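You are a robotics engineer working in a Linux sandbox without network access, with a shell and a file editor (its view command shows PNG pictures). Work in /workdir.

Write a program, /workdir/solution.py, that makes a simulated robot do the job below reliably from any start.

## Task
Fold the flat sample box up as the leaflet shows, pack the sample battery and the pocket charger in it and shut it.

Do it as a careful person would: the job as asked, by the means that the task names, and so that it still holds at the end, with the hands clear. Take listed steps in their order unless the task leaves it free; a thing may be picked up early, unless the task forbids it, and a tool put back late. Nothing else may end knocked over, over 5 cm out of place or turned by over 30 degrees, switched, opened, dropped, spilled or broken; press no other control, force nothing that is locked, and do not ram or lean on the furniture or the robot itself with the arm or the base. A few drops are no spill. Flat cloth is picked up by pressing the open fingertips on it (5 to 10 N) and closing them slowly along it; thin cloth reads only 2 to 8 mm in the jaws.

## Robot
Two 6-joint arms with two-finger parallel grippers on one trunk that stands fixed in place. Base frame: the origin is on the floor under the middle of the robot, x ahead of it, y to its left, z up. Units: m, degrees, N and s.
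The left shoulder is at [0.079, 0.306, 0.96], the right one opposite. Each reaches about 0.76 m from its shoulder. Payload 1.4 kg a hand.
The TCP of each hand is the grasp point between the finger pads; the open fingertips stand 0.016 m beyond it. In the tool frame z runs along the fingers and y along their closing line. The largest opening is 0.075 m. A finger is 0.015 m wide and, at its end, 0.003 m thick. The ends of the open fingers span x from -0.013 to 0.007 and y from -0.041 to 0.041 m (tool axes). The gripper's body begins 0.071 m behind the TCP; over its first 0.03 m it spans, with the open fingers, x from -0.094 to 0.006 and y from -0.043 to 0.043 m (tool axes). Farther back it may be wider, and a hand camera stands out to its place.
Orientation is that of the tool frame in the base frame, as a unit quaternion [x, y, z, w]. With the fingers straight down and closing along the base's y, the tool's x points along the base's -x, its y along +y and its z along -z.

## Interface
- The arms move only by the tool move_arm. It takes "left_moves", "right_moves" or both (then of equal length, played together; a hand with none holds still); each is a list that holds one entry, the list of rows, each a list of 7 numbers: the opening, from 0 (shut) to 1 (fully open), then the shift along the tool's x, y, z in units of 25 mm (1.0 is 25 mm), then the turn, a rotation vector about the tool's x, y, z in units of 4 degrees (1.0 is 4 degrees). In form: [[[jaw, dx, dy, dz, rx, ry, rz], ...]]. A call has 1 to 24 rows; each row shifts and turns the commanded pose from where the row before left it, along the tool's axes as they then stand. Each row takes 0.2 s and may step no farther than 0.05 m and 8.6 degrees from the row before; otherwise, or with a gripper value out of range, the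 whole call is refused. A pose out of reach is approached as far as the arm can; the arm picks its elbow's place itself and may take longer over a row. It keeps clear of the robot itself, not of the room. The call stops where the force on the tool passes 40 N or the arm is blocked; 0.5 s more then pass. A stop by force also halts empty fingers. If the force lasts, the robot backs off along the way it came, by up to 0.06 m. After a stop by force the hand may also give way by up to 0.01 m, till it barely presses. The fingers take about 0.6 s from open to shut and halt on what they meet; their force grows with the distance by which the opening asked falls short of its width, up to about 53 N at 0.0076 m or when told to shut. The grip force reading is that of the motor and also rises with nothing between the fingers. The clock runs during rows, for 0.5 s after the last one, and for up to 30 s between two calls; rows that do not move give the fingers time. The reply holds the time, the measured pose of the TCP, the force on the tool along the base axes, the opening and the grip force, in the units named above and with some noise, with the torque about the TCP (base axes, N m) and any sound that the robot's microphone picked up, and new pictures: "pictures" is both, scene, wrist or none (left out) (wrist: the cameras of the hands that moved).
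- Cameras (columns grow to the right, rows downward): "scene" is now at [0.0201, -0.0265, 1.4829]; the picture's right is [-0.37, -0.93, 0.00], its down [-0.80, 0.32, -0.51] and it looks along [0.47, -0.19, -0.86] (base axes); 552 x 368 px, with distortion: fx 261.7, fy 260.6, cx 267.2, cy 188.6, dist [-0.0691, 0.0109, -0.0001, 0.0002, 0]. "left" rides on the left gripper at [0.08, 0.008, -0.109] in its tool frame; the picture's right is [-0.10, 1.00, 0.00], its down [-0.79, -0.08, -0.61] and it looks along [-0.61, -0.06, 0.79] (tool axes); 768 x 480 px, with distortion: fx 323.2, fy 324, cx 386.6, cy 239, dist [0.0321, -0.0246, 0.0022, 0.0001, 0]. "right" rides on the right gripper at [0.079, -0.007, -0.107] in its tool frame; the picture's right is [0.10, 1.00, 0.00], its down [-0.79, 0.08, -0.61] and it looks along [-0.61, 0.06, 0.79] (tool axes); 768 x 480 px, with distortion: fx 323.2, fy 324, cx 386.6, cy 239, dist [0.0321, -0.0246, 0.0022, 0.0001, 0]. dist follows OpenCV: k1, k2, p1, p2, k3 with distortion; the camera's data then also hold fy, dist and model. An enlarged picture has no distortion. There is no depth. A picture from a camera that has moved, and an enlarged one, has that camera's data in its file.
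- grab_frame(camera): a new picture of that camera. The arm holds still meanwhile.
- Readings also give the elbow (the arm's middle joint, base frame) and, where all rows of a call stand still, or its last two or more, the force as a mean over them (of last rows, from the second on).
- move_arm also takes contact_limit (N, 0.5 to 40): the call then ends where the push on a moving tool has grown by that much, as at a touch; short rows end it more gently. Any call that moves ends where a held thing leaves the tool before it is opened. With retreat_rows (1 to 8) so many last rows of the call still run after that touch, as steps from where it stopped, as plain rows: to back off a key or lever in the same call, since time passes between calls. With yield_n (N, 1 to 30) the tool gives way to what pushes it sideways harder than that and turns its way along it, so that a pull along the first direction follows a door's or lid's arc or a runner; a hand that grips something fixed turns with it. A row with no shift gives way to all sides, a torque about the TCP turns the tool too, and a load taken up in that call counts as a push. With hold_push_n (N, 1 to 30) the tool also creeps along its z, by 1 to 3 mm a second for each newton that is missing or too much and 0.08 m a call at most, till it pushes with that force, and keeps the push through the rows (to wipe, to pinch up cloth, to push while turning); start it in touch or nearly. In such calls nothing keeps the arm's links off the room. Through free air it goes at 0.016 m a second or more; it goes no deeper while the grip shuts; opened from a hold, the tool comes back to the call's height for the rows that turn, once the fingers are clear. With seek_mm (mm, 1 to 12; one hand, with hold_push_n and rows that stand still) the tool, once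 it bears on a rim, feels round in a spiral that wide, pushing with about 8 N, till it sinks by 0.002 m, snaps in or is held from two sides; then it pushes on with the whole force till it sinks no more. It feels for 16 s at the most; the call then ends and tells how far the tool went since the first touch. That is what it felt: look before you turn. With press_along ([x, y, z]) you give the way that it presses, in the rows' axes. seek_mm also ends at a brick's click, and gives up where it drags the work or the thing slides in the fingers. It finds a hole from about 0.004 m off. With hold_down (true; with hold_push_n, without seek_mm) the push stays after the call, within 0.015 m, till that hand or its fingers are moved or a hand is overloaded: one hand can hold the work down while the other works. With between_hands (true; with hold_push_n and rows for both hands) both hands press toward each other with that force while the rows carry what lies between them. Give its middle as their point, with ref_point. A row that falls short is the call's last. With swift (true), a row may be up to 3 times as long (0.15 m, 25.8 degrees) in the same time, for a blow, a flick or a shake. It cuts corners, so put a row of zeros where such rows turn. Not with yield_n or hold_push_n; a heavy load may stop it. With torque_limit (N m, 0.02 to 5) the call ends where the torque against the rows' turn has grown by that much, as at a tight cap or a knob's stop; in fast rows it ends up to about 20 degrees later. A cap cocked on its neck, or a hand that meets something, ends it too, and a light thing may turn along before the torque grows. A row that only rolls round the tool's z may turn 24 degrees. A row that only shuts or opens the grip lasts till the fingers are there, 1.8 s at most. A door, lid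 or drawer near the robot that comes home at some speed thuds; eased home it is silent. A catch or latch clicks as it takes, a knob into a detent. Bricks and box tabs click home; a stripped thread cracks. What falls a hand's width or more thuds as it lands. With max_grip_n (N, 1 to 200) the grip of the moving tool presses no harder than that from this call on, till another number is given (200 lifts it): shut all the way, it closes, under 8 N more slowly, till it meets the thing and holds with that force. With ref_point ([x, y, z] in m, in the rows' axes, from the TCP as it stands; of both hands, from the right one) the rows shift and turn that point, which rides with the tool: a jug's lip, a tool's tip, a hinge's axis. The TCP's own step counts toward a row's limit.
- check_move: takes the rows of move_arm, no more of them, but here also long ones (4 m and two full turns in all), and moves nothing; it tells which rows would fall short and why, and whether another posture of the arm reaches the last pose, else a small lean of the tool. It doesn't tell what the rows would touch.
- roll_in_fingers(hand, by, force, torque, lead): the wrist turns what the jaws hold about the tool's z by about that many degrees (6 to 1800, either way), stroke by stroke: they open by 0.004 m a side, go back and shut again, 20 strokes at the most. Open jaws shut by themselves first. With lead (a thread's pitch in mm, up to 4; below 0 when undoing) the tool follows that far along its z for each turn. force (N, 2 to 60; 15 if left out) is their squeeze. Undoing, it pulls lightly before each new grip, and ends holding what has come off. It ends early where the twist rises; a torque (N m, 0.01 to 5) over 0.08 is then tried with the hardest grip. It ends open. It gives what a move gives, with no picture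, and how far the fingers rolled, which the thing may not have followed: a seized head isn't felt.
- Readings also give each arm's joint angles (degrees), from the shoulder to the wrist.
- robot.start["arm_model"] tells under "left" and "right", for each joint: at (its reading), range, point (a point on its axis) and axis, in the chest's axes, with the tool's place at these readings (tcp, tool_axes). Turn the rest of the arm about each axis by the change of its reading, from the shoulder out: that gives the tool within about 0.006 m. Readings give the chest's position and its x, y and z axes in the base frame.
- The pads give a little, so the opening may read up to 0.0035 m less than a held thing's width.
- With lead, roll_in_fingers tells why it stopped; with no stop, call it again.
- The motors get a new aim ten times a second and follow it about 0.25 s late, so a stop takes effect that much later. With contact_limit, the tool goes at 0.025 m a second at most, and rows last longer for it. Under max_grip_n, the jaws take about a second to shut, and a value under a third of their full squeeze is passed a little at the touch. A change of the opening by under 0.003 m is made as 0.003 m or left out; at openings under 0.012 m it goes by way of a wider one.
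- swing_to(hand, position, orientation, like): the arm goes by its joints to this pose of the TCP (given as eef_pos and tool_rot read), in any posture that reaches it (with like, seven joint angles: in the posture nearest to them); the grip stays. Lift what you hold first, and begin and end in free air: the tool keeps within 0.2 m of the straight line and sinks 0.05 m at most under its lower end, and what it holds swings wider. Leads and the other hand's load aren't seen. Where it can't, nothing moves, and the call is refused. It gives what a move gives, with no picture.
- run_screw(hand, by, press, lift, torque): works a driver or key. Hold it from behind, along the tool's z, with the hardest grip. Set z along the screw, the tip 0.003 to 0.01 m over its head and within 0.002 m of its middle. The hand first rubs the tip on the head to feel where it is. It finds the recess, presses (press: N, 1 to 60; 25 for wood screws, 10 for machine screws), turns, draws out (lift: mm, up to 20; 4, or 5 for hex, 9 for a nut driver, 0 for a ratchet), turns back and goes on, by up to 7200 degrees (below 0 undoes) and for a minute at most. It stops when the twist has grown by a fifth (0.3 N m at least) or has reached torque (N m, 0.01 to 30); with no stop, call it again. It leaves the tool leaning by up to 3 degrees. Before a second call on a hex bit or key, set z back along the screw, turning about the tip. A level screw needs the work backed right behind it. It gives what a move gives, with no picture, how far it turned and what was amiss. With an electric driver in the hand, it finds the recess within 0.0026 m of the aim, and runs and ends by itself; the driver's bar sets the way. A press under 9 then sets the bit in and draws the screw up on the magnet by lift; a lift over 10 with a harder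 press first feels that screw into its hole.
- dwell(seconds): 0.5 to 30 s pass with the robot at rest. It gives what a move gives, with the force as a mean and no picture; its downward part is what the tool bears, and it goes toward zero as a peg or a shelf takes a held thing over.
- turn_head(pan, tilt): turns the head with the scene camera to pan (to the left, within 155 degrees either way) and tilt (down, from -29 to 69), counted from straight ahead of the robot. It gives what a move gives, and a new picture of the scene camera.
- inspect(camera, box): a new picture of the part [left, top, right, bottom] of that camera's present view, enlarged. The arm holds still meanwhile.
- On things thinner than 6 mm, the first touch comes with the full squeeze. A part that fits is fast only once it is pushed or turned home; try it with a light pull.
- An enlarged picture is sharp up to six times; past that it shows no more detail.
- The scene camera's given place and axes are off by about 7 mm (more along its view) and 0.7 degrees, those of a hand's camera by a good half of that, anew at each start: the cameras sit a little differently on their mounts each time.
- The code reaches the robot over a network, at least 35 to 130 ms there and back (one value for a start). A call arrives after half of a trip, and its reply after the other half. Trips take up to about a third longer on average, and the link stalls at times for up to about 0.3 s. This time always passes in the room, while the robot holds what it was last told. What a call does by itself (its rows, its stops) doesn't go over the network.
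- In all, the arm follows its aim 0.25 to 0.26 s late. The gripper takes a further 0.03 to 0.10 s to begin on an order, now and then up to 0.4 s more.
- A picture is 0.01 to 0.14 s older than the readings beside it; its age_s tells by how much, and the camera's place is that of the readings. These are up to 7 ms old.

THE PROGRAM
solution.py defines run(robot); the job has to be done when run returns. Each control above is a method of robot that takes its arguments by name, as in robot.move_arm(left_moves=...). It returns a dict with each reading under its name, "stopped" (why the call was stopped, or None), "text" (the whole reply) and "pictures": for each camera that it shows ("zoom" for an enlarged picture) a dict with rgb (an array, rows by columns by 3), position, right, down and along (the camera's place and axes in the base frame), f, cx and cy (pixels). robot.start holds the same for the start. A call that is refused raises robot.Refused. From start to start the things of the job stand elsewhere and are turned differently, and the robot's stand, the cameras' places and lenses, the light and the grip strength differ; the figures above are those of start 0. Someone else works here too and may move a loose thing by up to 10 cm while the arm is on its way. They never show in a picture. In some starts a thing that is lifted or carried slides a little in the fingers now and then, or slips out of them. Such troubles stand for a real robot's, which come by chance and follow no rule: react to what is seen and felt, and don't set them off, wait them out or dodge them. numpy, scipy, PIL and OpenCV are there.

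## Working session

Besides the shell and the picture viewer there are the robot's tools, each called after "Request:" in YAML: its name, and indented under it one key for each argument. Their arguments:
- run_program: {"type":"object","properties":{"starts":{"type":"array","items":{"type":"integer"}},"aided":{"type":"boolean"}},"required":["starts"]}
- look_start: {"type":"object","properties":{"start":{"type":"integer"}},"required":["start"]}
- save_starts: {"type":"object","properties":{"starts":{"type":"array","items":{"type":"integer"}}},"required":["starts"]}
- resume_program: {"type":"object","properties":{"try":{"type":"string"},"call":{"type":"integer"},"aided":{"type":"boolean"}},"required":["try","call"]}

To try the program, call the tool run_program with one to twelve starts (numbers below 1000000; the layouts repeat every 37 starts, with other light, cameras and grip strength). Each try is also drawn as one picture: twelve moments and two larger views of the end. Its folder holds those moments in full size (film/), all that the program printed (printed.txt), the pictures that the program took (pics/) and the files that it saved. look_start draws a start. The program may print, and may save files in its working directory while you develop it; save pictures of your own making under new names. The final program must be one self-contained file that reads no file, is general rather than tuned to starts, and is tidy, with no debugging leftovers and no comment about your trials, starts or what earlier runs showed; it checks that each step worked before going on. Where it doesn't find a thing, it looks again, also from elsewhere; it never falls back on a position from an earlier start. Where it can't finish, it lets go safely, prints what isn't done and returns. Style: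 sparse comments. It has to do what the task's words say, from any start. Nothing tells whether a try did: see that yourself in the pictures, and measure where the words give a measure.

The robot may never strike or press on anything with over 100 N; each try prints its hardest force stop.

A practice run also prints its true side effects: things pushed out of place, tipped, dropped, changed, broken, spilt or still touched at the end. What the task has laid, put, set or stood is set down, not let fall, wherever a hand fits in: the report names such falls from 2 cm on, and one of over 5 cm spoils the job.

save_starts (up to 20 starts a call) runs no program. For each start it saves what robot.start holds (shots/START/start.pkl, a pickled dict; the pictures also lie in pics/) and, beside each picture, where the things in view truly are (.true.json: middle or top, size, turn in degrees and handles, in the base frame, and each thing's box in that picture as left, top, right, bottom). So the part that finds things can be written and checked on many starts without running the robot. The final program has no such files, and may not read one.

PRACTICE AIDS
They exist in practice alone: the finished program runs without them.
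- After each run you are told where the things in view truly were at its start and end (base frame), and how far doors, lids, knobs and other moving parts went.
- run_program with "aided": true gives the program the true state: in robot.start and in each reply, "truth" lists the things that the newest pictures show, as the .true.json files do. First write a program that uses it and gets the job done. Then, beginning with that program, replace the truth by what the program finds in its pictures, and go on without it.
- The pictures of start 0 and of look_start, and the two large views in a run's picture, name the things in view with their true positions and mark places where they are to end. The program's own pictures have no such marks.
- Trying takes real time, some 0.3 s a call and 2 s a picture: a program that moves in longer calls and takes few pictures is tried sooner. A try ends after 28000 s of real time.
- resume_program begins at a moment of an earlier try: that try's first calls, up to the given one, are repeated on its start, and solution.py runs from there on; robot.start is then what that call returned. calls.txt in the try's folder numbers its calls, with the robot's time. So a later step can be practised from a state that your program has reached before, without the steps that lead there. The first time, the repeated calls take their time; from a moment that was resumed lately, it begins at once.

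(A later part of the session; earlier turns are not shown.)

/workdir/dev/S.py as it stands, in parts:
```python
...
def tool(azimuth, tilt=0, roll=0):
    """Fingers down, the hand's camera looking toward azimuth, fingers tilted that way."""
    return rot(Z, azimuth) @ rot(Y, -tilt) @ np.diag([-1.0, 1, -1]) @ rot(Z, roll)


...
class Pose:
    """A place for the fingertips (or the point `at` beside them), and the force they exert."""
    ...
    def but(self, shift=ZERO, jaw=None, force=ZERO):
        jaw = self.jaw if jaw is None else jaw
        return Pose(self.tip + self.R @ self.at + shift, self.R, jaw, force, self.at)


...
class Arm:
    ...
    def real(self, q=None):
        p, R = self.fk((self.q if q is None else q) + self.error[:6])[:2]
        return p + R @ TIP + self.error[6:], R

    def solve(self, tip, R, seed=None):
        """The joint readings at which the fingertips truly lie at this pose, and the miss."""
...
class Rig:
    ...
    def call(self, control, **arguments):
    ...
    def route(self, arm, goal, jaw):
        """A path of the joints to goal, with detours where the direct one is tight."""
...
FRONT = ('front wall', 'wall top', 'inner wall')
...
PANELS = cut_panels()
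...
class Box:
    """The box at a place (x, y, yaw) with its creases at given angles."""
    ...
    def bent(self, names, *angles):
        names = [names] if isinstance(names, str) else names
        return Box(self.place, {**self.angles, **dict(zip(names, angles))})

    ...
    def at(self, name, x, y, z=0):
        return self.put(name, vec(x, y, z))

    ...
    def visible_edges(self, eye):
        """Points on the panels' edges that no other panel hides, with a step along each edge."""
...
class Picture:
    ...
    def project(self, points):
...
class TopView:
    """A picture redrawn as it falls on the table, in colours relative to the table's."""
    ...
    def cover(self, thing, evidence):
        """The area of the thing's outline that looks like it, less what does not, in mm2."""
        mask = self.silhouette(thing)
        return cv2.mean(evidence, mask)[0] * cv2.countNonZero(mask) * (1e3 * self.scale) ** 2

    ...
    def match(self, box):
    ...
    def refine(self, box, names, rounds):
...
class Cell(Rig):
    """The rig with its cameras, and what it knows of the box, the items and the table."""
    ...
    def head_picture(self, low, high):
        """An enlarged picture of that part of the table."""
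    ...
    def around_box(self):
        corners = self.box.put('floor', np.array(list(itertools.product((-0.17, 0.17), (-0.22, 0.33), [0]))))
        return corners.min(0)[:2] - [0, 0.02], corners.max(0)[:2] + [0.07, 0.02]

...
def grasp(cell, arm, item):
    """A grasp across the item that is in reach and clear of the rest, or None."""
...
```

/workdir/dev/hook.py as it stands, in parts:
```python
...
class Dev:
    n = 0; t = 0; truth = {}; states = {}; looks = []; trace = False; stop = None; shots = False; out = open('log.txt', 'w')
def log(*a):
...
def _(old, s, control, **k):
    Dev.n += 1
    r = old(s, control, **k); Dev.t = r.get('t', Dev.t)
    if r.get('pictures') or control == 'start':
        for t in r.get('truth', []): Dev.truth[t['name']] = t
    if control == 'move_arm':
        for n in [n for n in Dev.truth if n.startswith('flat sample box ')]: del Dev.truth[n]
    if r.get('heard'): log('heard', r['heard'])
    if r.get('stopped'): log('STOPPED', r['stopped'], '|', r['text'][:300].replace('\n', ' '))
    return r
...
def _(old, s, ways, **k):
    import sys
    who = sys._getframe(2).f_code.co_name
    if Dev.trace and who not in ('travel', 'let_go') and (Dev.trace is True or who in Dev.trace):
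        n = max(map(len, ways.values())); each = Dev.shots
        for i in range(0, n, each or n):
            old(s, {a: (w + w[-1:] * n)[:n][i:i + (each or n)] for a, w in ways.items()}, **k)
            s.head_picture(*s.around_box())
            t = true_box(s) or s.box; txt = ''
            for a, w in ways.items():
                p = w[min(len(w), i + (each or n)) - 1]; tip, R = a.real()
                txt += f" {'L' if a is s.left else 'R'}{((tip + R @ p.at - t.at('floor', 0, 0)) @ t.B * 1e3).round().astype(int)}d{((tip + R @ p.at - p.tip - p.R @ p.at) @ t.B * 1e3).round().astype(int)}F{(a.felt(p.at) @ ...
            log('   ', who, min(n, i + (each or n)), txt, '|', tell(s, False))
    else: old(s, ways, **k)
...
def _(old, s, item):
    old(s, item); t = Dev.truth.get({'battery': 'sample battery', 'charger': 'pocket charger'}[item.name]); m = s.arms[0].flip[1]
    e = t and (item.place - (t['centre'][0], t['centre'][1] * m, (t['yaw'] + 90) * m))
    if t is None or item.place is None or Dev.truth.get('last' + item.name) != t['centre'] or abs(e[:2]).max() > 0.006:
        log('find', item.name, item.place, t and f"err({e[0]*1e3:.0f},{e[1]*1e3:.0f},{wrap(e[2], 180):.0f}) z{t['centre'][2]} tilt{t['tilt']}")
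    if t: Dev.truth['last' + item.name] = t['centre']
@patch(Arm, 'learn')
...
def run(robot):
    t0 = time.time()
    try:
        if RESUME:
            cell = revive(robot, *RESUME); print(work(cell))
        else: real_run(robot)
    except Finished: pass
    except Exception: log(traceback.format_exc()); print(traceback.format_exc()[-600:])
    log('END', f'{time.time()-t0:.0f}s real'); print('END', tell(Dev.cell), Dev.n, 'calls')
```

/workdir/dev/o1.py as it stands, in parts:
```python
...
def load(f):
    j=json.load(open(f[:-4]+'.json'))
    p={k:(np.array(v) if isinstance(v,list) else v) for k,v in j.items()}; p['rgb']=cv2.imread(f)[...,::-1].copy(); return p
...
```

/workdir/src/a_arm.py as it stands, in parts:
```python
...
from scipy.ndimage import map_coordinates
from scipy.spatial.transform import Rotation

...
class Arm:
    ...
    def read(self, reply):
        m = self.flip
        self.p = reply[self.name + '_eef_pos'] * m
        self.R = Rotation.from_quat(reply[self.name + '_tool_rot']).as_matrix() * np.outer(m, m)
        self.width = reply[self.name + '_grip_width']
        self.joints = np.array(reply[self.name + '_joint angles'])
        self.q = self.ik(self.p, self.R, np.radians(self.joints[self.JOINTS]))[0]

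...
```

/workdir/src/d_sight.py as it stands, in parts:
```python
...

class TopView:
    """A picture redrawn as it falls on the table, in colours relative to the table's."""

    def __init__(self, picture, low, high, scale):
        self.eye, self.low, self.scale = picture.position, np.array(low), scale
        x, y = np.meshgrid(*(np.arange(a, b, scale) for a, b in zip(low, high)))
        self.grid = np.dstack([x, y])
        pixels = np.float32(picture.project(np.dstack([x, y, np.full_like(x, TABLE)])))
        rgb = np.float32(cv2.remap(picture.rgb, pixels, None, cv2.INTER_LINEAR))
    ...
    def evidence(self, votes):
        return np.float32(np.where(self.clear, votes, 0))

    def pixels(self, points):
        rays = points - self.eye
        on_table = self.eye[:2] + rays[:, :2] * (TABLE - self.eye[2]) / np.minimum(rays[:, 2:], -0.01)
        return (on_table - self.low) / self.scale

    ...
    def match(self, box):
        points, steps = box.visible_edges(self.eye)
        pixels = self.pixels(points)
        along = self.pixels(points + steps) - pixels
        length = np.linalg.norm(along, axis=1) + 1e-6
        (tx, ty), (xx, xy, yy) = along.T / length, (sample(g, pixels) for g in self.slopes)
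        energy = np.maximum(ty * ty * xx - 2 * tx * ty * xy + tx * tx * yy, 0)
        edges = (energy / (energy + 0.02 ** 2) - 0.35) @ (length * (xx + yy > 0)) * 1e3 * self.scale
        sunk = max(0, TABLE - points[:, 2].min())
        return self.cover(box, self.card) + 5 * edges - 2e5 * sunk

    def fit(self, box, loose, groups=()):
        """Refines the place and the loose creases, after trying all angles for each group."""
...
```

Request:
resume_program:
  try: "044_start5"
  call: 73
  aided: true

```text
start 5: the program ran to its end; ended at 1423 s after 506 calls; force stops 2, the hardest at 40 N; side effects: sb battery was dropped, not set down; picture: runs/045_start5/film.png
truly, at the start (base frame, m): flat sample box middle [0.386, -0.048, 0.741], turned 0.0 degrees; sample battery middle [0.291, 0.3, 0.748], turned 130.0 degrees; flat sample box inside top [0.386, -0.047, 0.743], turned 0.0 degrees; pocket charger middle [0.467, -0.303, 0.749], turned -81.0 degrees; flat sample box left lid wing middle [0.282, 0.141, 0.741], turned to 0.0 degrees (shut 90.0, open 0.0); flat sample box lid middle [0.386, 0.138, 0.741], turned to -0.0 degrees (shut 90.0, open 0.0); flat sample box left back ear middle [0.27, 0.044, 0.741], turned to 0.0 degrees (shut 90.0, open 0.0); flat sample box lid flap middle [0.386, 0.224, 0.741], turned to -0.0 degrees (shut 90.0, open 0.0); flat sample box back wall middle [0.386, 0.047, 0.741], turned to -0.0 degrees (shut 90.0, open 0.0); flat sample box right lid wing middle [0.489, 0.141, 0.741], turned to 0.0 degrees (shut 90.0, open 0.0); flat sample box left side middle [0.27, -0.049, 0.741], turned to -0.0 degrees (shut 90.0, open 0.0); flat sample box right back ear middle [0.501, 0.044, 0.741], turned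 to 0.0 degrees (shut 90.0, open 0.0); flat sample box right side middle [0.502, -0.048, 0.741], turned to -0.0 degrees (shut 90.0, open 0.0); flat sample box left front ear middle [0.271, -0.141, 0.741], turned to -0.0 degrees (shut 90.0, open 0.0); flat sample box front wall middle [0.386, -0.144, 0.741], turned to -0.0 degrees (shut 90.0, open 0.0); flat sample box inner wall middle [0.386, -0.208, 0.741], turned to -0.0 degrees (shut 90.0, open 0.0)
truly, at the end (base frame, m): flat sample box middle [0.406, -0.435, 0.741], turned 16.0 degrees; sample battery middle [0.351, -0.451, 0.751], turned 13.0 degrees; flat sample box inside top [0.406, -0.433, 0.743], turned 16.0 degrees; pocket charger middle [0.564, -0.242, 0.749], turned -33.0 degrees; flat sample box left side middle [0.322, -0.458, 0.771], turned to 88.7 degrees (shut 90.0, open 0.0); flat sample box left lid wing middle [0.286, -0.31, 0.826], turned to 90.2 degrees (shut 90.0, open 0.0); flat sample box wall top middle [0.423, -0.496, 0.8], turned to 81.8 degrees (shut 90.0, open 0.0); flat sample box left back ear middle [0.333, -0.389, 0.771], turned to 89.3 degrees (shut 90.0, open 0.0); flat sample box inner wall middle [0.422, -0.492, 0.772], turned to 97.4 degrees (shut 90.0, open 0.0); flat sample box front wall middle [0.424, -0.499, 0.771], turned to 89.6 degrees (shut 90.0, open 0.0); flat sample box lid flap middle [0.351, -0.238, 0.873], turned to 59.8 degrees (shut 90.0, open 0.0); flat sample box lid middle [0.362, -0.277, 0.808], turned to 16.5 degrees (shut 90.0, open 0.0); flat sample box back wall middle [0.381, -0.346, 0.754], turned to 25.8 degrees (shut 90.0, open 0.0); flat sample box right back ear middle [0.444, -0.359, 0.771], turned to 89.8 degrees (shut 90.0, open 0.0);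 flat sample box right side middle [0.489, -0.412, 0.771], turned to 90.0 degrees (shut 90.0, open 0.0); flat sample box right lid wing middle [0.444, -0.266, 0.826], turned to 89.6 degrees (shut 90.0, open 0.0)
truly, parts that move: flat sample box left lid wing turns from 90 (shut) to 0 (open) degrees: 0 at the start, 0 to 151.2 on the way, 90.2 at the end; flat sample box lid turns from 90 (shut) to 0 (open) degrees: -0 at the start, -0 to 35.9 on the way, 16.5 at the end; flat sample box left back ear turns from 90 (shut) to 0 (open) degrees: 0 at the start, -3.5 to 150.3 on the way, 89.3 at the end; flat sample box lid flap turns from 90 (shut) to 0 (open) degrees: -0 at the start, -16.8 to 105.2 on the way, 59.8 at the end; flat sample box back wall turns from 90 (shut) to 0 (open) degrees: -0 at the start, -0.2 to 77.3 on the way, 25.8 at the end; flat sample box right lid wing turns from 90 (shut) to 0 (open) degrees: 0 at the start, 0 to 150.8 on the way, 89.6 at the end; flat sample box left side turns from 90 (shut) to 0 (open) degrees: -0 at the start, -0 to 136.1 on the way, 88.7 at the end; flat sample box right back ear turns from 90 (shut) to 0 (open) degrees: 0 at the start, -3 to 151.7 on the way, 89.8 at the end
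Hitch: the card is not between the fingers
Hitch: stopped in row 12 (left hand): the force on the tool passed its limit at 40 N (the readings are from after the stop); the commanded pose is now the measured one
Hitch: the battery has moved
Hitch: the charger has moved
Hitch: a pose is out of reach
Hitch: row 21 (row 21: the arm would meet the robot's body; short by 0.01 m and 0.0 degrees)
['the back wall', 'packing the battery', 'packing the charger', 'shutting the lid']
END box 0.406 -0.435 16 err(3,-10,-0.6) S+=90 S-=89 FE+~100 FE-~86 fr=90 top=82(est 1) in=97(est 174) BE+=90 BE-=89 bk=26(est 18) lid=16(est 27) flap=60(est 54) W+=90 W-=90 579 calls
```

```bash
cd /workdir && cut -c1-230 runs/045_start5/log.txt
```

```text
[73 0s] ===== the near side
[75 118s] find battery [ 0.303  0.355 40.375] err(-5,-9,0) z0.748 tilt0
[76 118s] find charger [ 0.466 -0.312 11.5  ] err(-1,-9,2) z0.749 tilt0
[90 160s] see box 0.389 -0.049 2 err(-1,-8,0.4) S+~69 S-~66 1s
[90 160s] ===== the far side
[91 160s] find battery [ 0.304  0.355 40.375] err(-4,-9,0) z0.748 tilt0
[92 160s] find charger [ 0.467 -0.313  8.125] err(-0,-10,-1) z0.749 tilt0
[104 210s] see box 0.390 -0.049 2 err(-2,-9,0.4) S+~80 S-~66 1s
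[104 210s] ===== the near side
[105 210s] find battery [ 0.304  0.356 40.375] err(-4,-8,0) z0.748 tilt0
[106 210s] find charger [ 0.466 -0.312 11.5  ] err(-1,-9,2) z0.749 tilt0
[117 255s] see box 0.390 -0.049 2 err(-2,-8,0.4) S+~80 S-~81 1s
[117 255s] ===== the far front ear
[118 255s] find battery [ 0.303  0.355 40.375] err(-5,-9,0) z0.748 tilt0
[119 255s] find charger [ 0.466 -0.313  8.125] err(-1,-10,-1) z0.749 tilt0
[132 306s] see box 0.389 -0.052 0 err(-1,-10,0.8) S+~81 S-~80 FE+~94 1s
[132 306s] ===== the near front ear
[133 306s] find battery [ 0.304  0.355 40.375] err(-4,-9,0) z0.748 tilt0
[134 306s] find charger [ 0.467 -0.312 11.5  ] err(-0,-9,2) z0.749 tilt0
[134 306s] move_box [ 0.39  -0.048  0.   ]
[141 323s] see box 0.395 -0.038 -1 err(-2,-10,0.8) S+~81 S-~80 FE+~97 1s
[153 368s] see box 0.395 -0.039 0 err(-1,-10,0.9) S+~82 S-~77 FE+~98 FE-=89 1s
[153 368s] ===== the front wall
[154 368s] find battery [ 0.304  0.356 40.375] err(-4,-8,0) z0.748 tilt0
[155 368s] find charger [ 0.466 -0.313  9.25 ] err(-1,-10,0) z0.749 tilt0
[168 410s] see box 0.395 -0.039 0 err(-1,-10,0.9) S+~82 S-~77 FE+~95 FE-=89 fr=50 top=2 in=1 2s
[168 410s] ===== the inner wall
[169 410s] find battery [ 0.303  0.355 40.375] err(-5,-9,0) z0.748 tilt0
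[170 410s] find charger [ 0.466 -0.313  8.5  ] err(-1,-10,-0) z0.749 tilt0
[188 479s] see box 0.401 -0.040 1 err(-1,-11,-0.1) S+~90 S-~91 FE+~100 FE-=90 fr~91 top=70(est 62) in~124 2s
[188 479s] ===== the tabs
[189 479s] find battery [ 0.304  0.355 40.375] err(-4,-9,0) z0.748 tilt0
[190 479s] find charger [ 0.466 -0.313 10.   ] err(-1,-10,1) z0.749 tilt0
[190 479s] move_box [ 0.39  -0.048  0.   ]
[197 496s] see box 0.402 -0.038 -1 err(-1,-10,1.0) S+~90 S-~91 FE+~100 FE-=90 fr~91 top=70(est 62) in~124 1s
[197 496s] move_box [ 0.39  -0.048  0.   ]
[204 513s] see box 0.400 -0.038 -1 err(-1,-10,0.6) S+~90 S-~91 FE+~100 FE-=90 fr~91 top=70(est 61) in~126 1s
[219 566s] see box 0.403 -0.039 -1 err(-1,-10,0.6) S+~90 S-~91 FE+~100 FE-=90 fr~91 top=70(est 49) in~137 2s
[219 566s] ===== the tabs
[220 566s] find battery [ 0.304  0.356 40.375] err(-4,-8,0) z0.748 tilt0
[221 566s] find charger [ 0.467 -0.312 11.5  ] err(-0,-9,2) z0.749 tilt0
[221 566s] move_box [ 0.39  -0.048  0.   ]
[228 583s] see box 0.396 -0.038 -1 err(0,-9,1.0) S+~90 S-~91 FE+~100 FE-=90 fr~91 top=70(est 49) in~137 1s
[235 611s] heard click, click
[240 626s] see box 0.398 -0.039 -1 err(-1,-9,1.0) S+~90 S-~91 FE+~100 FE-=90 fr~91 top=80(est 51) in~135 1s
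[240 626s] ===== the far back ear
[241 626s] find battery [ 0.303  0.355 40.375] err(-5,-9,0) z0.748 tilt0
[242 626s] find charger [ 0.466 -0.313  8.125] err(-1,-10,-1) z0.749 tilt0
[256 680s] see box 0.402 -0.039 -1 err(-2,-10,1.0) S+~90 S-~91 FE+~100 FE-=90 fr~91 top=80(est 50) in~136 BE+~90 1s
[256 680s] ===== the near back ear
[257 680s] find battery [ 0.304  0.355 40.375] err(-4,-9,0) z0.748 tilt0
[258 680s] find charger [ 0.466 -0.313  8.5  ] err(-1,-10,-0) z0.749 tilt0
[258 680s] move_box [ 0.39  -0.048  0.   ]
[265 697s] see box 0.397 -0.038 -1 err(0,-9,1.0) S+~90 S-~91 FE+~100 FE-=90 fr~91 top=80(est 54) in~132 BE+~90 1s
[277 742s] see box 0.399 -0.035 -1 err(-2,-10,1.0) S+~90 S-~91 FE+~100 FE-~86 fr~91 top~48 in~137 BE+~90 BE-~86 1s
[277 742s] ===== lifting the lid
[278 742s] find battery [ 0.304  0.356 40.375] err(-4,-8,0) z0.748 tilt0
[279 742s] find charger [ 0.467 -0.312 11.5  ] err(-0,-9,2) z0.749 tilt0
[292 786s] see box 0.400 -0.035 -1 err(-1,-10,0.2) S+~90 S-~91 FE+~100 FE-=90 fr~91 top=80(est 46) in~139 BE+~90 BE-~87 bk~5 lid=12 2s
[292 786s] ===== the back wall
[293 786s] find battery [ 0.303  0.355 40.375] err(-5,-9,0) z0.748 tilt0
[294 786s] find charger [ 0.466 -0.313  8.125] err(-1,-10,-1) z0.749 tilt0
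[307 832s] see box 0.401 -0.035 -1 err(-2,-9,0.1) S+~90 S-~91 FE+~100 FE-=90 fr~91 top=80(est 45) in~140 BE+~91 BE-~87 bk~40 lid=17 1s
[307 832s] ===== the far wing
[308 832s] find battery [ 0.304  0.355 40.375] err(-4,-9,0) z0.748 tilt0
[309 832s] find charger [ 0.466 -0.313  8.5  ] err(-1,-10,-0) z0.749 tilt0
[309 832s] move_box [ 0.39  -0.048 22.   ]
[316 849s] see box 0.391 -0.038 22 err(-2,-7,0.0) S+~90 S-~91 FE+~100 FE-=90 fr~91 top~44 in~140 BE+~92 BE-~88 bk~41 lid=17(est 12) 1s
[328 890s] see box 0.393 -0.038 21 err(-3,-6,0.6) S+~90 S-~91 FE+~100 FE-=90 fr~90 top~27 in~158 BE+~92 BE-~96 bk~36 lid=16 W+=90 1s
[328 890s] ===== the near wing
[329 890s] find battery [ 0.304  0.356 40.375] err(-4,-8,0) z0.748 tilt0
[330 890s] find charger [ 0.467 -0.312 11.5  ] err(-0,-9,2) z0.749 tilt0
[330 890s] move_box [ 0.39  -0.048  7.   ]
[337 907s] see box 0.397 -0.045 6 err(-1,-6,0.6) S+~90 S-~91 FE+~100 FE-=90 fr~92 top=81(est 24) in~160 BE+~92 BE-~94 bk~34 lid=16 W+~90 1s
[350 954s] see box 0.398 -0.044 6 err(-1,-12,-0.1) S+~90 S-~91 FE+~100 FE-=90 fr~98 top=81(est 22) in~162 BE+~84 BE-~87 bk~32 lid=16 flap=-4(est 0) W+~89 W-=90(est 59) 1s
[350 954s] ===== the near wing
[351 954s] find battery [ 0.303  0.355 40.375] err(-5,-9,0) z0.748 tilt0
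[352 954s] find charger [ 0.466 -0.313  8.125] err(-1,-10,-1) z0.749 tilt0
[358 972s] HITCH ('the card is not between the fingers',) crease:1155 < fold_wing:1311 < act:1616 < attempt:1596
[369 990s] see box 0.400 -0.045 5 err(-1,-8,0.3) S+~90 S-~91 FE+~100 FE-=90 fr=90(est 94) top=81(est 8) in~185 BE+~91 BE-~92 bk~28 lid=15 flap=-4(est 0) W+~90 W-=81(est 63) 2s
[369 990s] ===== the near wing
[370 990s] find battery [ 0.304  0.355 40.375] err(-4,-9,0) z0.748 tilt0
[371 990s] find charger [ 0.466 -0.313  8.5  ] err(-1,-10,-0) z0.749 tilt0
[384 1038s] see box 0.401 -0.044 5 err(-0,-13,-0.8) S+~90 S-~91 FE+~100 FE-=90 fr~100 top=81(est 1) in~182 BE+~84 BE-~86 bk~30 lid=16 flap=-4(est 0) W+~87 W-=90(est 61) 2s
[384 1038s] ===== the near wing
[385 1038s] find battery [ 0.304  0.356 40.375] err(-4,-8,0) z0.748 tilt0
[386 1038s] find charger [ 0.467 -0.312 11.5  ] err(-0,-9,2) z0.749 tilt0
[386 1038s] move_box [ 0.39  -0.048  7.   ]
[393 1055s] see box 0.397 -0.037 6 err(-1,-13,-1.1) S+~90 S-~91 FE+~100 FE-=90 fr~100 top=81(est 1) in~182 BE+~85 BE-~87 bk~31 lid=16 flap=-4(est 0) W+~88 W-=90(est 62) 1s
[406 1101s] see box 0.395 -0.037 5 err(0,-12,-1.0) S+~90 S-~91 FE+~100 FE-=90 fr~99 top=81(est 1) in~183 BE+~86 BE-~87 bk~28 lid=17(est 22) flap=-4(est 0) W+~86 W-=90 1s
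[406 1101s] ===== the flap
[407 1101s] find battery [ 0.303  0.355 40.375] err(-5,-9,0) z0.748 tilt0
[408 1101s] find charger [ 0.466 -0.313  8.125] err(-1,-10,-1) z0.749 tilt0
[420 1146s] see box 0.397 -0.038 4 err(-1,-12,-0.8) S+~90 S-~91 FE+~100 FE-=90 fr~98 top=81(est 1) in~183 BE+~86 BE-~87 bk~17 lid=17(est 22) flap=62(est 58) W+~90 W-=90 2s
[420 1146s] ===== the back wall
[421 1146s] find battery [ 0.304  0.355 40.375] err(-4,-9,0) z0.748 tilt0
[422 1146s] find charger [ 0.466 -0.313  8.5  ] err(-1,-10,-0) z0.749 tilt0
[422 1146s] move_box [ 0.39  -0.048  0.   ]
[429 1164s] see box 0.396 -0.036 -1 err(0,-9,1.0) S+~90 S-~91 FE+~100 FE-=90 fr~97 top=81(est 1) in~183 BE+~92 BE-~86 bk~19 lid=16(est 21) flap=62(est 57) W+~89 W-=90 1s
[442 1210s] see box 0.398 -0.036 -1 err(-1,-9,0.4) S+~90 S-~91 FE+~100 FE-=90 fr~96 top=81(est 1) in~184 BE+~91 BE-~88 bk~39 lid=17(est 10) flap=12(est 18) W+~91 W-=90 2s
[442 1210s] ===== the flap
[443 1210s] find battery [ 0.304  0.356 40.375] err(-4,-8,0) z0.748 tilt0
[444 1210s] find charger [ 0.467 -0.312 11.5  ] err(-0,-9,2) z0.749 tilt0
[444 1210s] move_box [ 0.39  -0.048  7.   ]
[451 1228s] see box 0.392 -0.037 6 err(-1,-8,0.8) S+~90 S-~91 FE+~100 FE-=90 fr~95 top=81(est 1) in~192 BE+~92 BE-~92 bk~39 lid=17(est 10) flap=12 W+~92 W-=90 1s
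[463 1273s] see box 0.396 -0.037 6 err(-1,-8,0.2) S+~90 S-~91 FE+~100 FE-=90 fr~95 top=81(est 1) in~192 BE+~92 BE-~92 bk~24 lid=17(est 21) flap=60(est 54) W+~91 W-=90 2s
[463 1273s] ===== packing the battery
[464 1273s] find battery [ 0.303  0.355 40.375] err(-5,-9,0) z0.748 tilt0
[465 1273s] find charger [ 0.466 -0.313  8.125] err(-1,-10,-1) z0.749 tilt0
[466 1273s] find battery [ 0.304  0.355 40.375] err(-4,-9,0) z0.748 tilt0
[473 1292s] STOPPED stopped in row 12 (left hand): the force on the tool passed its limit at 40 N (the readings are from after the stop); the commanded pose is now the measured one | t: 1292.2 left_eef_pos: [0.4013, -0.1137, 0.924
[473 1292s] HITCH ('stopped in row 12 (left hand): the force on the tool passed its limit at 40 N (the readings are from after the stop); the commanded pose is now the measured one',) go:316 < travel:374 < pack:1545 < act:1616
[474 1293s] STOPPED stopped in row 2 (left hand): the force on the tool passed its limit at 40 N (the readings are from after the stop); the commanded pose is now the measured one | t: 1293.1 left_eef_pos: [0.4018, -0.1154, 0.9104
[474 1293s] HITCH ('stopped in row 2 (left hand): the force on the tool passed its limit at 40 N (the readings are from after the stop); the commanded pose is now the measured one',) go:316 < let_go:402 < attempt:1600
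[474 1293s] HITCH ('a pose is out of reach',) legs:273 < rows:283 < go:302 < let_go:402 < attempt:1600
[479 1301s] agreement 0.86
[479 1301s] see box 0.396 -0.037 6 err(-1,-7,0.2) S+~90 S-~91 FE+~100 FE-=90 fr~94 top=81(est 1) in~193 BE+~93 BE-~93 bk~24 lid=17(est 22) flap=60(est 55) W+=90 W-=90 1s
[479 1301s] ===== packing the battery
[481 1301s] find battery [ 0.417 -0.052 89.25 ] err(1,-8,0) z0.751 tilt0
[481 1301s] slide_item battery [ 0.328 -0.352]
[489 1322s] find battery [ 0.349 -0.35  90.   ] err(5,-14,1) z0.751 tilt0
[490 1322s] find charger [ 0.471 -0.344 45.5  ] err(-1,-11,-0) z0.749 tilt0
[491 1322s] find battery [ 0.348 -0.349 90.375] err(4,-13,1) z0.751 tilt0
[493 1325s] HITCH ('the battery has moved',) pack:1529 < act:1616 < attempt:1596 < work:1618
[500 1335s] agreement 0.58
[502 1335s] see box 0.327 -0.324 5 err(1,-9,-0.6) S+=90 S-=90 FE+=90(est 100) FE-=90 fr=90 top=82(est 1) in=98(est 197) BE+=90 BE-=89 bk=26(est 18) lid=17(est 27) flap~55 W+~90 W-=90 3s
[502 1335s] ===== the back wall
[503 1335s] find battery [ 0.348 -0.349 90.   ] err(4,-13,1) z0.751 tilt0
[503 1335s] slide_item battery [ 0.364 -0.52 ]
[510 1351s] find battery [ 0.366 -0.517 90.   ] err(4,-17,2) z0.751 tilt0
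[518 1354s] find charger [ 0.281 -0.449 65.125] err(-191,-116,19) z0.749 tilt0
[518 1354s] slide_item charger [ 0.496 -0.484]
[520 1357s] HITCH ('the charger has moved',) slide_item:1428 < arrange:1493 < act:1615 < attempt:1596
[528 1367s] agreement 0.77
[530 1367s] see box 0.345 -0.488 4 err(3,-11,0.0) S+=90 S-=90 FE+=90(est 100) FE-~86 fr=90 top=82(est 1) in=98(est 174) BE+=90 BE-=89 bk=26(est 18) lid=17(est 27) flap=60(est 54) W+=90 W-=90 6s
[530 1367s] ===== the back wall
[531 1367s] find battery [ 0.366 -0.516 90.375] err(4,-16,2) z0.751 tilt0
[531 1367s] slide_item battery [ 0.556 -0.388]
[540 1386s] find battery [  0.555  -0.387 107.   ] err(6,-13,2) z0.751 tilt0
[558 1394s] find charger [  0.741  -0.253 122.25 ] err(177,-11,65) z0.749 tilt0
[558 1394s] move_box [ 0.39  -0.048  0.   ]
[558 1394s] HITCH ('a pose is out of reach',) travel:371 < approach:959 < move_box:1453 < arrange:1496 < act:1615
[563 1399s] see box 0.495 -0.396 17 err(3,-10,-0.1) S+=90 S-=90 FE+~100 FE-~86 fr=90 top=82(est 1) in=97(est 177) BE+=90(est 97) BE-=89 bk=26(est 18) lid=16(est 27) flap=60(est 54) W+=90(est 95) W-=90 3s
[563 1399s] ===== the back wall
[566 1399s] find battery [  0.554  -0.387 107.375] err(5,-13,2) z0.751 tilt0
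[566 1399s] slide_item battery [ 0.316 -0.472]
[570 1413s] HITCH ("row 21 (row 21: the arm would meet the robot's body; short by 0.01 m and 0.0 degrees)",) go:316 < drag:1412 < slide_item:1424
[572 1415s] HITCH ("row 1 (row 1: the arm would meet the robot's body; short by 0.013 m and 0.0 degrees)",) go:316 < let_go:402 < attempt:1600
[573 1416s] HITCH ("row 1 (row 1: the arm would meet the robot's body; short by 0.016 m and 0.0 degrees)",) go:316 < let_go:402 < attempt:1600
[577 1421s] agreement 0.23
[579 1421s] agreement 0.86
[579 1421s] see box 0.406 -0.435 16 err(3,-10,-0.6) S+=90 S-=89 FE+~100 FE-~86 fr=90 top=82(est 1) in=97(est 174) BE+=90 BE-=89 bk=26(est 18) lid=16(est 27) flap=60(est 54) W+=90 W-=90 5s
[579 1421s] END 1326s real
```

View /workdir/runs/045_start5/film.png

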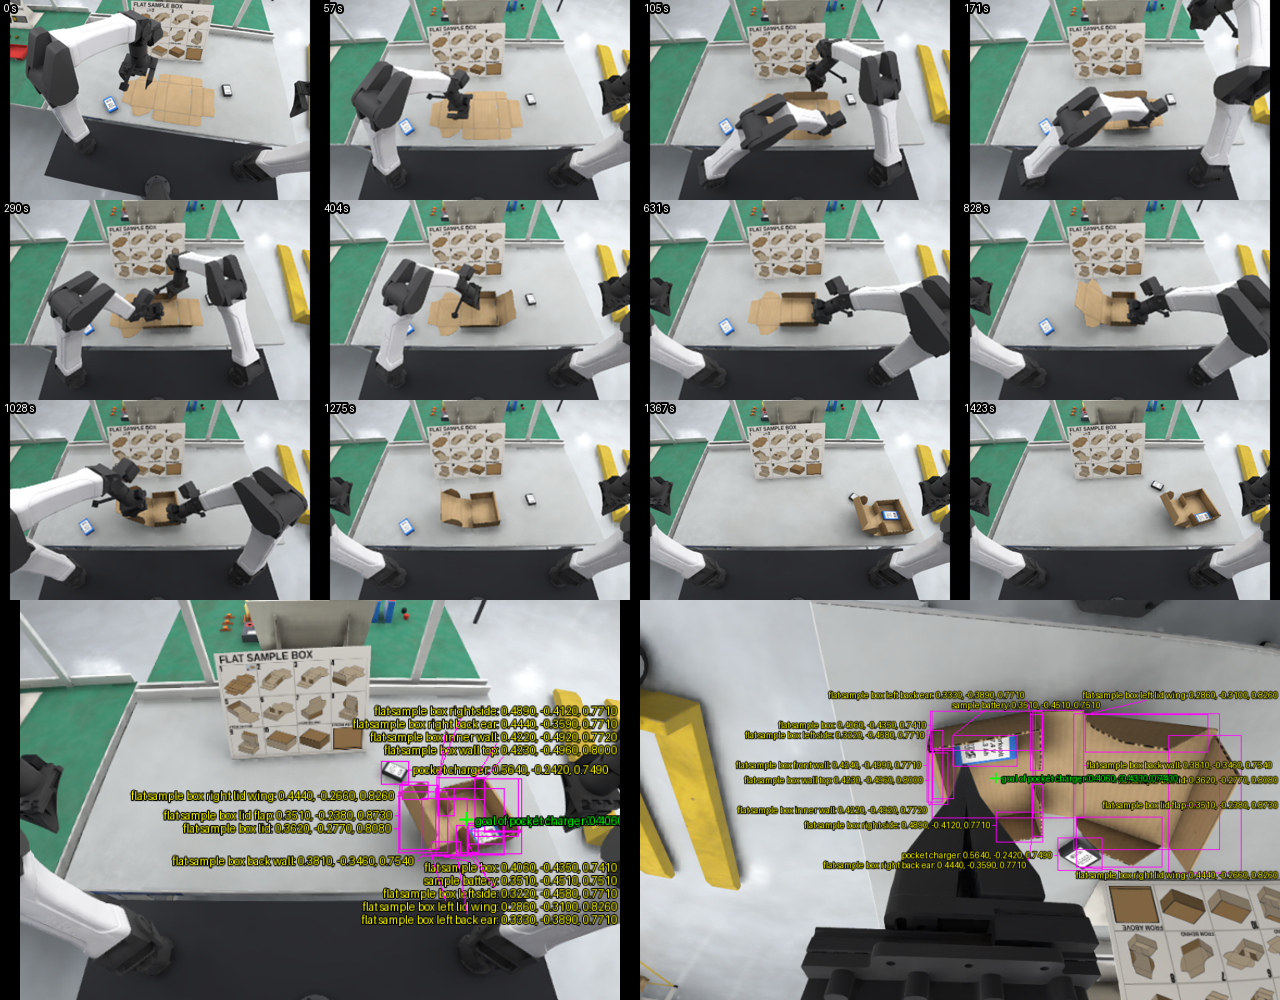

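```bash
cd /workdir && grep -A0 "STOPPED" runs/045_start5/log.txt | cut -c190-520; sed -n '466,476p' runs/045_start5/calls.txt; ls runs/045_start5/film | head -20; cat > dev/off.py <<'P'
import sys,pickle,glob,io,os
sys.path.insert(0,'/workdir/dev')
import S
from S import *
np.set_printoptions(precision=3, suppress=True, linewidth=200)
def unplain(b):
    class U(pickle.Unpickler):
        def persistent_load(s, n): return getattr(S,n)
    return U(io.BytesIO(b)).load()
def state(run,call):
    cell = Cell.__new__(Cell); cell.robot=None; cell.pan=cell.overview=None
    vars(cell).update(unplain(pickle.load(open(glob.glob(f'/workdir/runs/{run}*/states.pkl')[0],'rb'))[call])); return cell
P
cat > dev/u1.py <<'P'
from off import *
c=state('045',463); arm=c.left; item=c.items[0]; box=c.box
pose=grasp(c,arm,item); arm.aim=arm.solve(pose.tip+0.03*Z,pose.R)[0]; item.place=None
berth = Pose(box.at('floor', item.berth, 0.004, 0.0055), box.B @ tool(-90 * arm.side), 0).but(0.085*Z)
q,m=arm.solve(berth.tip,berth.R); print(np.degrees(arm.aim),np.degrees(q),m, np.degrees(arm.limits))
for p in c.route(arm,q,0): print(np.degrees(p).round(),arm.real(p)[0])
P
cd dev && python3 u1.py
```

```text
2.2 left_eef_pos: [0.4013, -0.1137, 0.9242] left_tool_rot: [0.637, 0.751, -0.062, 0.162] left_contact_force: [0.8, -0.7, -0.9] left_torque: [-0.03, -0.02, 0.02] left_grip_width: 0.0498 left_finger_force: 23.2 left_joint angles: [51.7, 61.1, 0.0, 25.1, 74.2, 86.8, -28.3] left_elbow: [0.215, 0.1

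.1 left_eef_pos: [0.4018, -0.1154, 0.9104] left_tool_rot: [0.638, 0.752, -0.06, 0.155] left_contact_force: [8.1, -10.2, 2.6] left_mean force: [-12.63, 15.47, -6.07] left_torque: [0.05, 0.11, -0.03] left_grip_width: 0.0687 left_finger_force: 0.0 left_joint angles: [51.8, 62.3, 0.0, 25.8, 73.1,
466 1274.8 s inspect
467 1277.5 s move_arm
468 1277.6 s grab_frame
469 1279.1 s move_arm
470 1282.2 s move_arm
471 1283.2 s move_arm
472 1289.1 s move_arm
473 1292.2 s move_arm
474 1293.1 s move_arm
475 1294.6 s move_arm
476 1295.4 s swing_to
00_0s.png
01_57s.png
02_105s.png
03_171s.png
04_290s.png
05_404s.png
06_631s.png
07_828s.png
08_1028s.png
09_1275s.png
10_1367s.png
11_1423s.png
[-20.616  19.001 129.243  28.14   87.031  23.205] [ 51.605  50.902  60.892  64.59   87.031 -28.699] 1.0812019327182029e-05 [[-147.3  -87.3    2.7  -87.3    2.7 -117.3]
 [ 172.3  117.3  174.3   87.3  177.3  117.3]]
[-21.  16. 126.  34.  87.  23.] [0.309 0.357 0.798]
[-21.  13. 123.  40.  87.  23.] [0.311 0.358 0.824]
[-21.  10. 120.  47.  87.  23.] [0.312 0.358 0.85 ]
[-21.   7. 116.  53.  87.  23.] [0.309 0.357 0.877]
[-21.   4. 113.  59.  87.  23.] [0.304 0.355 0.904]
[-18.   7. 109.  60.  87.  21.] [0.321 0.351 0.91 ]
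[-15.   9. 105.  61.  87.  19.] [0.338 0.344 0.916]
[-13.  11. 101.  62.  87.  17.] [0.355 0.336 0.922]
[-10.  13.  97.  63.  87.  16.] [0.371 0.327 0.928]
[-7. 16. 93. 64. 87. 14.] [0.386 0.316 0.933]
[-5. 18. 89. 65. 87. 12.] [0.401 0.304 0.937]
[-2. 20. 84. 66. 87. 10.] [0.415 0.29  0.942]
[ 1. 22. 80. 67. 87.  8.] [0.428 0.275 0.946]
[ 3. 25. 76. 68. 87.  6.] [0.44  0.259 0.95 ]
[ 6. 27. 72. 69. 87.  4.] [0.451 0.242 0.953]
[ 9. 29. 68. 70. 87.  2.] [0.461 0.224 0.956]
[11. 31. 64. 72. 87.  0.] [0.469 0.205 0.959]
[14. 34. 60. 73. 87. -2.] [0.476 0.186 0.962]
[17. 36. 56. 74. 87. -4.] [0.482 0.165 0.964]
[20. 38. 52. 75. 87. -6.] [0.486 0.144 0.966]
[22. 40. 48. 76. 87. -8.] [0.489 0.122 0.967]
[25. 43. 44. 77. 87. -9.] [0.49  0.1   0.968]
[ 28.  45.  40.  78.  87. -11.] [0.489 0.078 0.969]
[ 30.  47.  35.  79.  87. -13.] [0.487 0.056 0.97 ]
[ 33.  49.  31.  80.  87. -15.] [0.484 0.034 0.97 ]
[ 36.  52.  27.  81.  87. -17.] [0.478 0.011 0.97 ]
[ 38.  54.  23.  82.  87. -19.] [ 0.471 -0.01   0.97 ]
[ 41.  56.  19.  83.  87. -21.] [ 0.463 -0.032  0.969]
[ 44.  58.  15.  84.  87. -23.] [ 0.453 -0.053  0.969]
[ 46.  61.  11.  85.  87. -25.] [ 0.441 -0.073  0.967]
[ 49.  63.   7.  86.  87. -27.] [ 0.428 -0.093  0.966]
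[ 52.  65.   3.  87.  87. -29.] [ 0.414 -0.111  0.965]
[ 52.  63.  10.  84.  87. -29.] [ 0.412 -0.11   0.949]
[ 52.  62.  17.  82.  87. -29.] [ 0.41  -0.106  0.933]
[ 52.  60.  25.  79.  87. -29.] [ 0.405 -0.101  0.916]
[ 52.  58.  32.  76.  87. -29.] [ 0.399 -0.093  0.899]
[ 52.  56.  39.  73.  87. -29.] [ 0.392 -0.084  0.882]
[ 52.  54.  46.  70.  87. -29.] [ 0.383 -0.073  0.865]
[ 52.  53.  54.  67.  87. -29.] [ 0.373 -0.06   0.848]
[ 52.  51.  61.  65.  87. -29.] [ 0.361 -0.044  0.832]
```

```bash
cd /workdir && cat >> dev/off.py <<'P'
def look(path):
    d=pickle.load(open(path,'rb')); p=Picture.__new__(Picture); vars(p).update(d['picture'])
    v=TopView(p,d['low'],d['high']+0.0005,0.001); v.picture=p
    return v,d
def draw(v,box,k=2):
    o=cv2.resize(v.picture.rgb[...,::-1],None,fx=k,fy=k,interpolation=cv2.INTER_CUBIC)
    for u in v.picture.project(box.visible_edges(v.eye)[0]): cv2.circle(o,(int(u[0]*k+k/2),int(u[1]*k+k/2)),1,(0,0,255),-1)
    return o
P
cat > dev/u2.py <<'P'
from off import *
v,d=look('../runs/045_start5/look0350.pkl')
fix={'front wall':90,'wall top':81,'inner wall':98,'far side':90,'near side':90,'far front ear':90,'near front ear':90,'far back ear':90,'near back ear':90}
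b=Box(d['before'][0],{**d['before'][1],**fix})
for a in range(0,120,10):
    c=v.refine(b.bent('near wing',a),['back wall','lid'],3); print(a,round(v.match(c)),round(v.cover(c,v.card)),c.place,c['back wall'],c['lid'])
c=v.refine(b.bent('near wing',90),['back wall','lid'],3)
cv2.imwrite('../pics/s.png',np.hstack([draw(v,c)[100:700,200:1000],draw(v,Box(*d['after']))[100:700,200:1000]]))
P
cd dev && python3 u2.py
```

```text
0 75397 66255 [ 0.398 -0.054  6.25 ] 33.75 16.5
10 75843 66661 [ 0.398 -0.054  6.25 ] 33.75 16.5
20 76373 67147 [ 0.398 -0.054  6.25 ] 33.75 16.5
30 77019 67751 [ 0.398 -0.054  6.25 ] 33.75 16.5
40 77720 68422 [ 0.398 -0.054  6.25 ] 33.75 16.5
50 78517 69189 [ 0.398 -0.054  6.25 ] 33.75 16.5
60 79533 69916 [ 0.397 -0.054  5.875] 33.75 16.5
70 79217 69909 [ 0.397 -0.054  5.875] 33.75 16.5
80 79185 69897 [ 0.398 -0.054  6.25 ] 33.75 16.5
90 79706 69920 [ 0.397 -0.054  5.875] 33.75 16.5
100 79601 70157 [ 0.397 -0.054  6.25 ] 35.25 15.0
110 79512 70157 [ 0.397 -0.054  6.25 ] 35.25 15.0
```

View /workdir/pics/s.png

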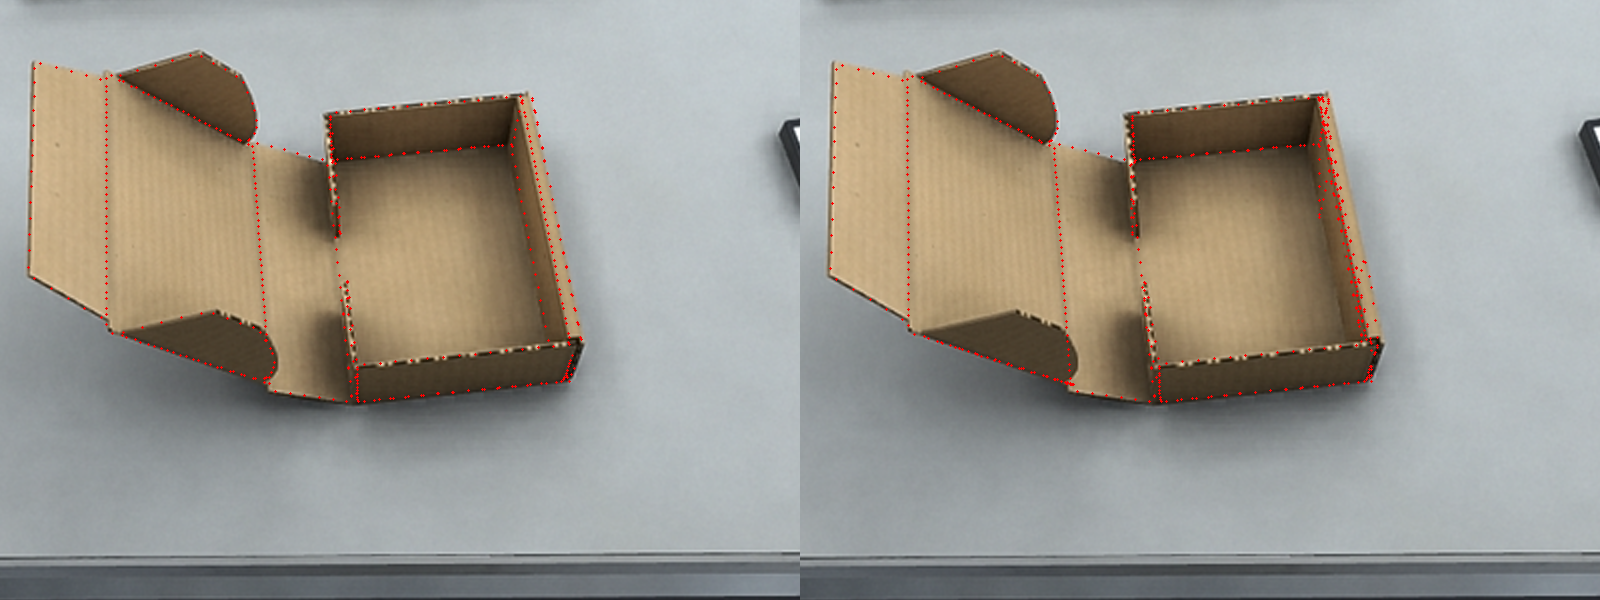

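```bash
cd /workdir && python3 - <<'P'
import re
def sub(f,a,b):
    s=open(f).read(); assert s.count(a)==1,(f,a,s.count(a)); open(f,'w').write(s.replace(a,b))
sub('src/a_arm.py',"from scipy.spatial.transform import Rotation","from scipy.spatial import cKDTree\nfrom scipy.spatial.transform import Rotation")
sub('src/d_sight.py',"""        edges = (energy / (energy + 0.02 ** 2) - 0.35) @ (length * (xx + yy > 0)) * 1e3 * self.scale
""","""        weight = length * (xx + yy > 0) / crowding(pixels, tx, ty, length)
        edges = (energy / (energy + 0.02 ** 2) - 0.35) @ weight * 1e3 * self.scale
""")
sub('src/d_sight.py',"""class TopView:""","""def crowding(pixels, tx, ty, length, span=9):
    \"\"\"How many edges fall together at each point; they have to share its evidence.\"\"\"
    pairs = cKDTree(pixels).query_pairs(span, output_type='ndarray')
    i, j = np.r_[pairs, pairs[:, ::-1]].T
    dx, dy = (pixels[j] - pixels[i]).T
    along, across = np.abs(dx * tx[i] + dy * ty[i]), dx * ty[i] - dy * tx[i]
    shares = length[j] * (1 - along / span) * np.exp(-(across / 3) ** 2)
    return np.maximum((length + np.bincount(i, shares, len(pixels))) / span, 1)


class TopView:""")
P
cat > dev/ed.py <<'P'
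def sub(f,a,b):
    f='/workdir/src/'+f if not f.startswith(('dev','/')) else f
    s=open(f).read(); assert s.count(a)==1,(f,a,s.count(a)); open(f,'w').write(s.replace(a,b))
def swap(f,name,new):
    import re
    f='/workdir/src/'+f; s=open(f).read()
    m=re.search(r'^( *)(def|class) '+name+r'\b.*?(?=\n\n\1?\S|\n\n\n|\Z)',s,re.S|re.M); ind=m.group(1)
    e=re.compile(r'\n\n+(?= {0,%d}\S)|\n*\Z'%len(ind)).search(s,m.start()); open(f,'w').write(s[:m.start()]+new.strip('\n')+s[e.start():])
P
./build; cat > dev/u3.py <<'P'
from off import *
import time
fix={'front wall':90,'wall top':81,'inner wall':98,'far side':90,'near side':90,'far front ear':90,'near front ear':90}
def anc(n): return [] if n is None or n=='floor' else [n]+anc(PANELS[n].parent)
for f in sorted(glob.glob('../runs/045_start5/look*.pkl')):
    v,d=look(f); n=int(f[-8:-4])
    if not d['groups'] or n>470: continue
    b=Box(d['before'][0],{**d['before'][1],**(fix if n>240 else {})})
    if n>280: b=b.bent(('far back ear','near back ear'),90,90)
    if 188<n<=240: b=b.bent(FRONT,90,75,105)
    loose=[k for g in d['groups'] for x in g for k in anc(x) if not(n>240 and k in fix)]
    if FRONT in d['groups']: loose+=list(fix)
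    t0=time.time(); c=v.fit(b,loose,d['groups']); T=d['truth']
    print(n,((c.place-T[0])*[1e3,1e3,1]).round(1),' '.join(f'{k}:{c[k]:.0f}/{T[1][k]:.0f}' for k in dict.fromkeys(loose)),f'{time.time()-t0:.1f}s')
P
cd dev; python3 u3.py
```

```text
90 [ 0.3 -9.2  0.6] near side:64/nan 0.4s
104 [-2.2 -8.9  0.4] far side:80/nan 0.2s
117 [-1.5 -8.5  0.6] near side:82/nan 0.3s
132 [-0.9 -9.2  0.8] far front ear:92/nan far side:82/nan 0.4s
153 [-0.5 -9.8  0.9] near front ear:91/89 near side:78/nan 0.4s
168 [-0.1 -9.8  0.9] front wall:48/50 wall top:7/2 inner wall:1/1 far side:82/nan near side:77/nan far front ear:93/nan near front ear:92/89 1.4s
188 [-0.5 -9.9  0.1] front wall:91/nan wall top:102/70 inner wall:74/nan far side:91/nan near side:87/nan far front ear:99/nan near front ear:92/90 1.4s
219 [ 0.1 -9.8  1. ] front wall:90/nan wall top:108/70 inner wall:74/nan far side:93/nan near side:87/nan far front ear:98/nan near front ear:91/90 1.2s
240 [-0.5 -9.4  1. ] front wall:91/nan wall top:47/80 inner wall:140/nan far side:90/nan near side:89/nan far front ear:98/nan near front ear:88/90 1.2s
256 [-0.8 -9.   1. ] far back ear:93/nan 0.3s
277 [-1.9 -9.2  1. ] near back ear:92/nan 0.2s
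292 [-1.8 -9.2  0.1] back wall:4/nan lid:11/12 0.6s
307 [-2.  -9.2 -0.1] back wall:40/nan lid:14/17 0.6s
328 [-2.2 -7.4  0.6] far wing:90/90 lid:16/16 back wall:34/nan 0.5s
350 [ -0.5 -10.4   0.1] near wing:92/90 lid:16/16 back wall:34/nan 0.4s
369 [-0.6 -7.9  1.2] near wing:83/81 lid:12/15 back wall:30/nan 0.6s
384 [-0.9 -8.9 -0.8] near wing:93/90 lid:20/16 back wall:31/nan 0.7s
406 [-0.5 -9.1 -0.2] near wing:93/90 lid:15/17 back wall:35/nan 0.4s
420 [-0.2 -9.6 -0.6] flap:57/62 lid:25/17 back wall:16/nan 0.9s
442 [-0.5 -7.9 -1.2] back wall:43/nan lid:-12/17 0.6s
463 [-0.7 -8.4  0.2] flap:51/60 lid:26/17 back wall:21/nan 0.6s
```

```bash
cd /workdir && python3 - <<'P'
import sys; sys.path.insert(0,'dev')
from ed import *
sub('dev/hook.py',"""    r = old(s, control, **k); Dev.t""","""    t0 = time.time(); r = old(s, control, **k); Dev.spent[control] += time.time() - t0; Dev.t""")
sub('dev/hook.py',"n = 0; t = 0;","spent = collections.Counter(); n = 0; t = 0;")
sub('dev/hook.py',"f'{time.time()-t0:.0f}s real')","f'{time.time()-t0:.0f}s real', {k: round(v) for k, v in Dev.spent.items()})")
sub('dev/hook.py',"""            s.head_picture(*s.around_box())
""","""            s.head_picture(*s.around_box())
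            for a in Dev.cams: s.call('grab_frame', camera=getattr(s, a).name)
""")
sub('dev/hook.py',"shots = False;","shots = False; cams = ();")
sub('dev/hook.py',"    if t is None or item.place is None or Dev.truth.get('last' + item.name) != t['centre'] or abs(e[:2]).max() > 0.006:","    if t is None or Dev.truth.get('last' + item.name) != t['centre'] or abs(e[:2]).max() > 0.02:")
sub('dev/hook.py',"        old(s, item)" if 0 else "    if t: Dev.truth['last' + item.name] = t['centre']","    if t: Dev.truth['last' + item.name] = t['centre']")
P
./build "RESUME=(45,168);Dev.trace=('roll_front',);Dev.shots=3;Dev.cams=('right',);Dev.stop=lambda s: Dev.n>170"
```

```text
(no output)
```

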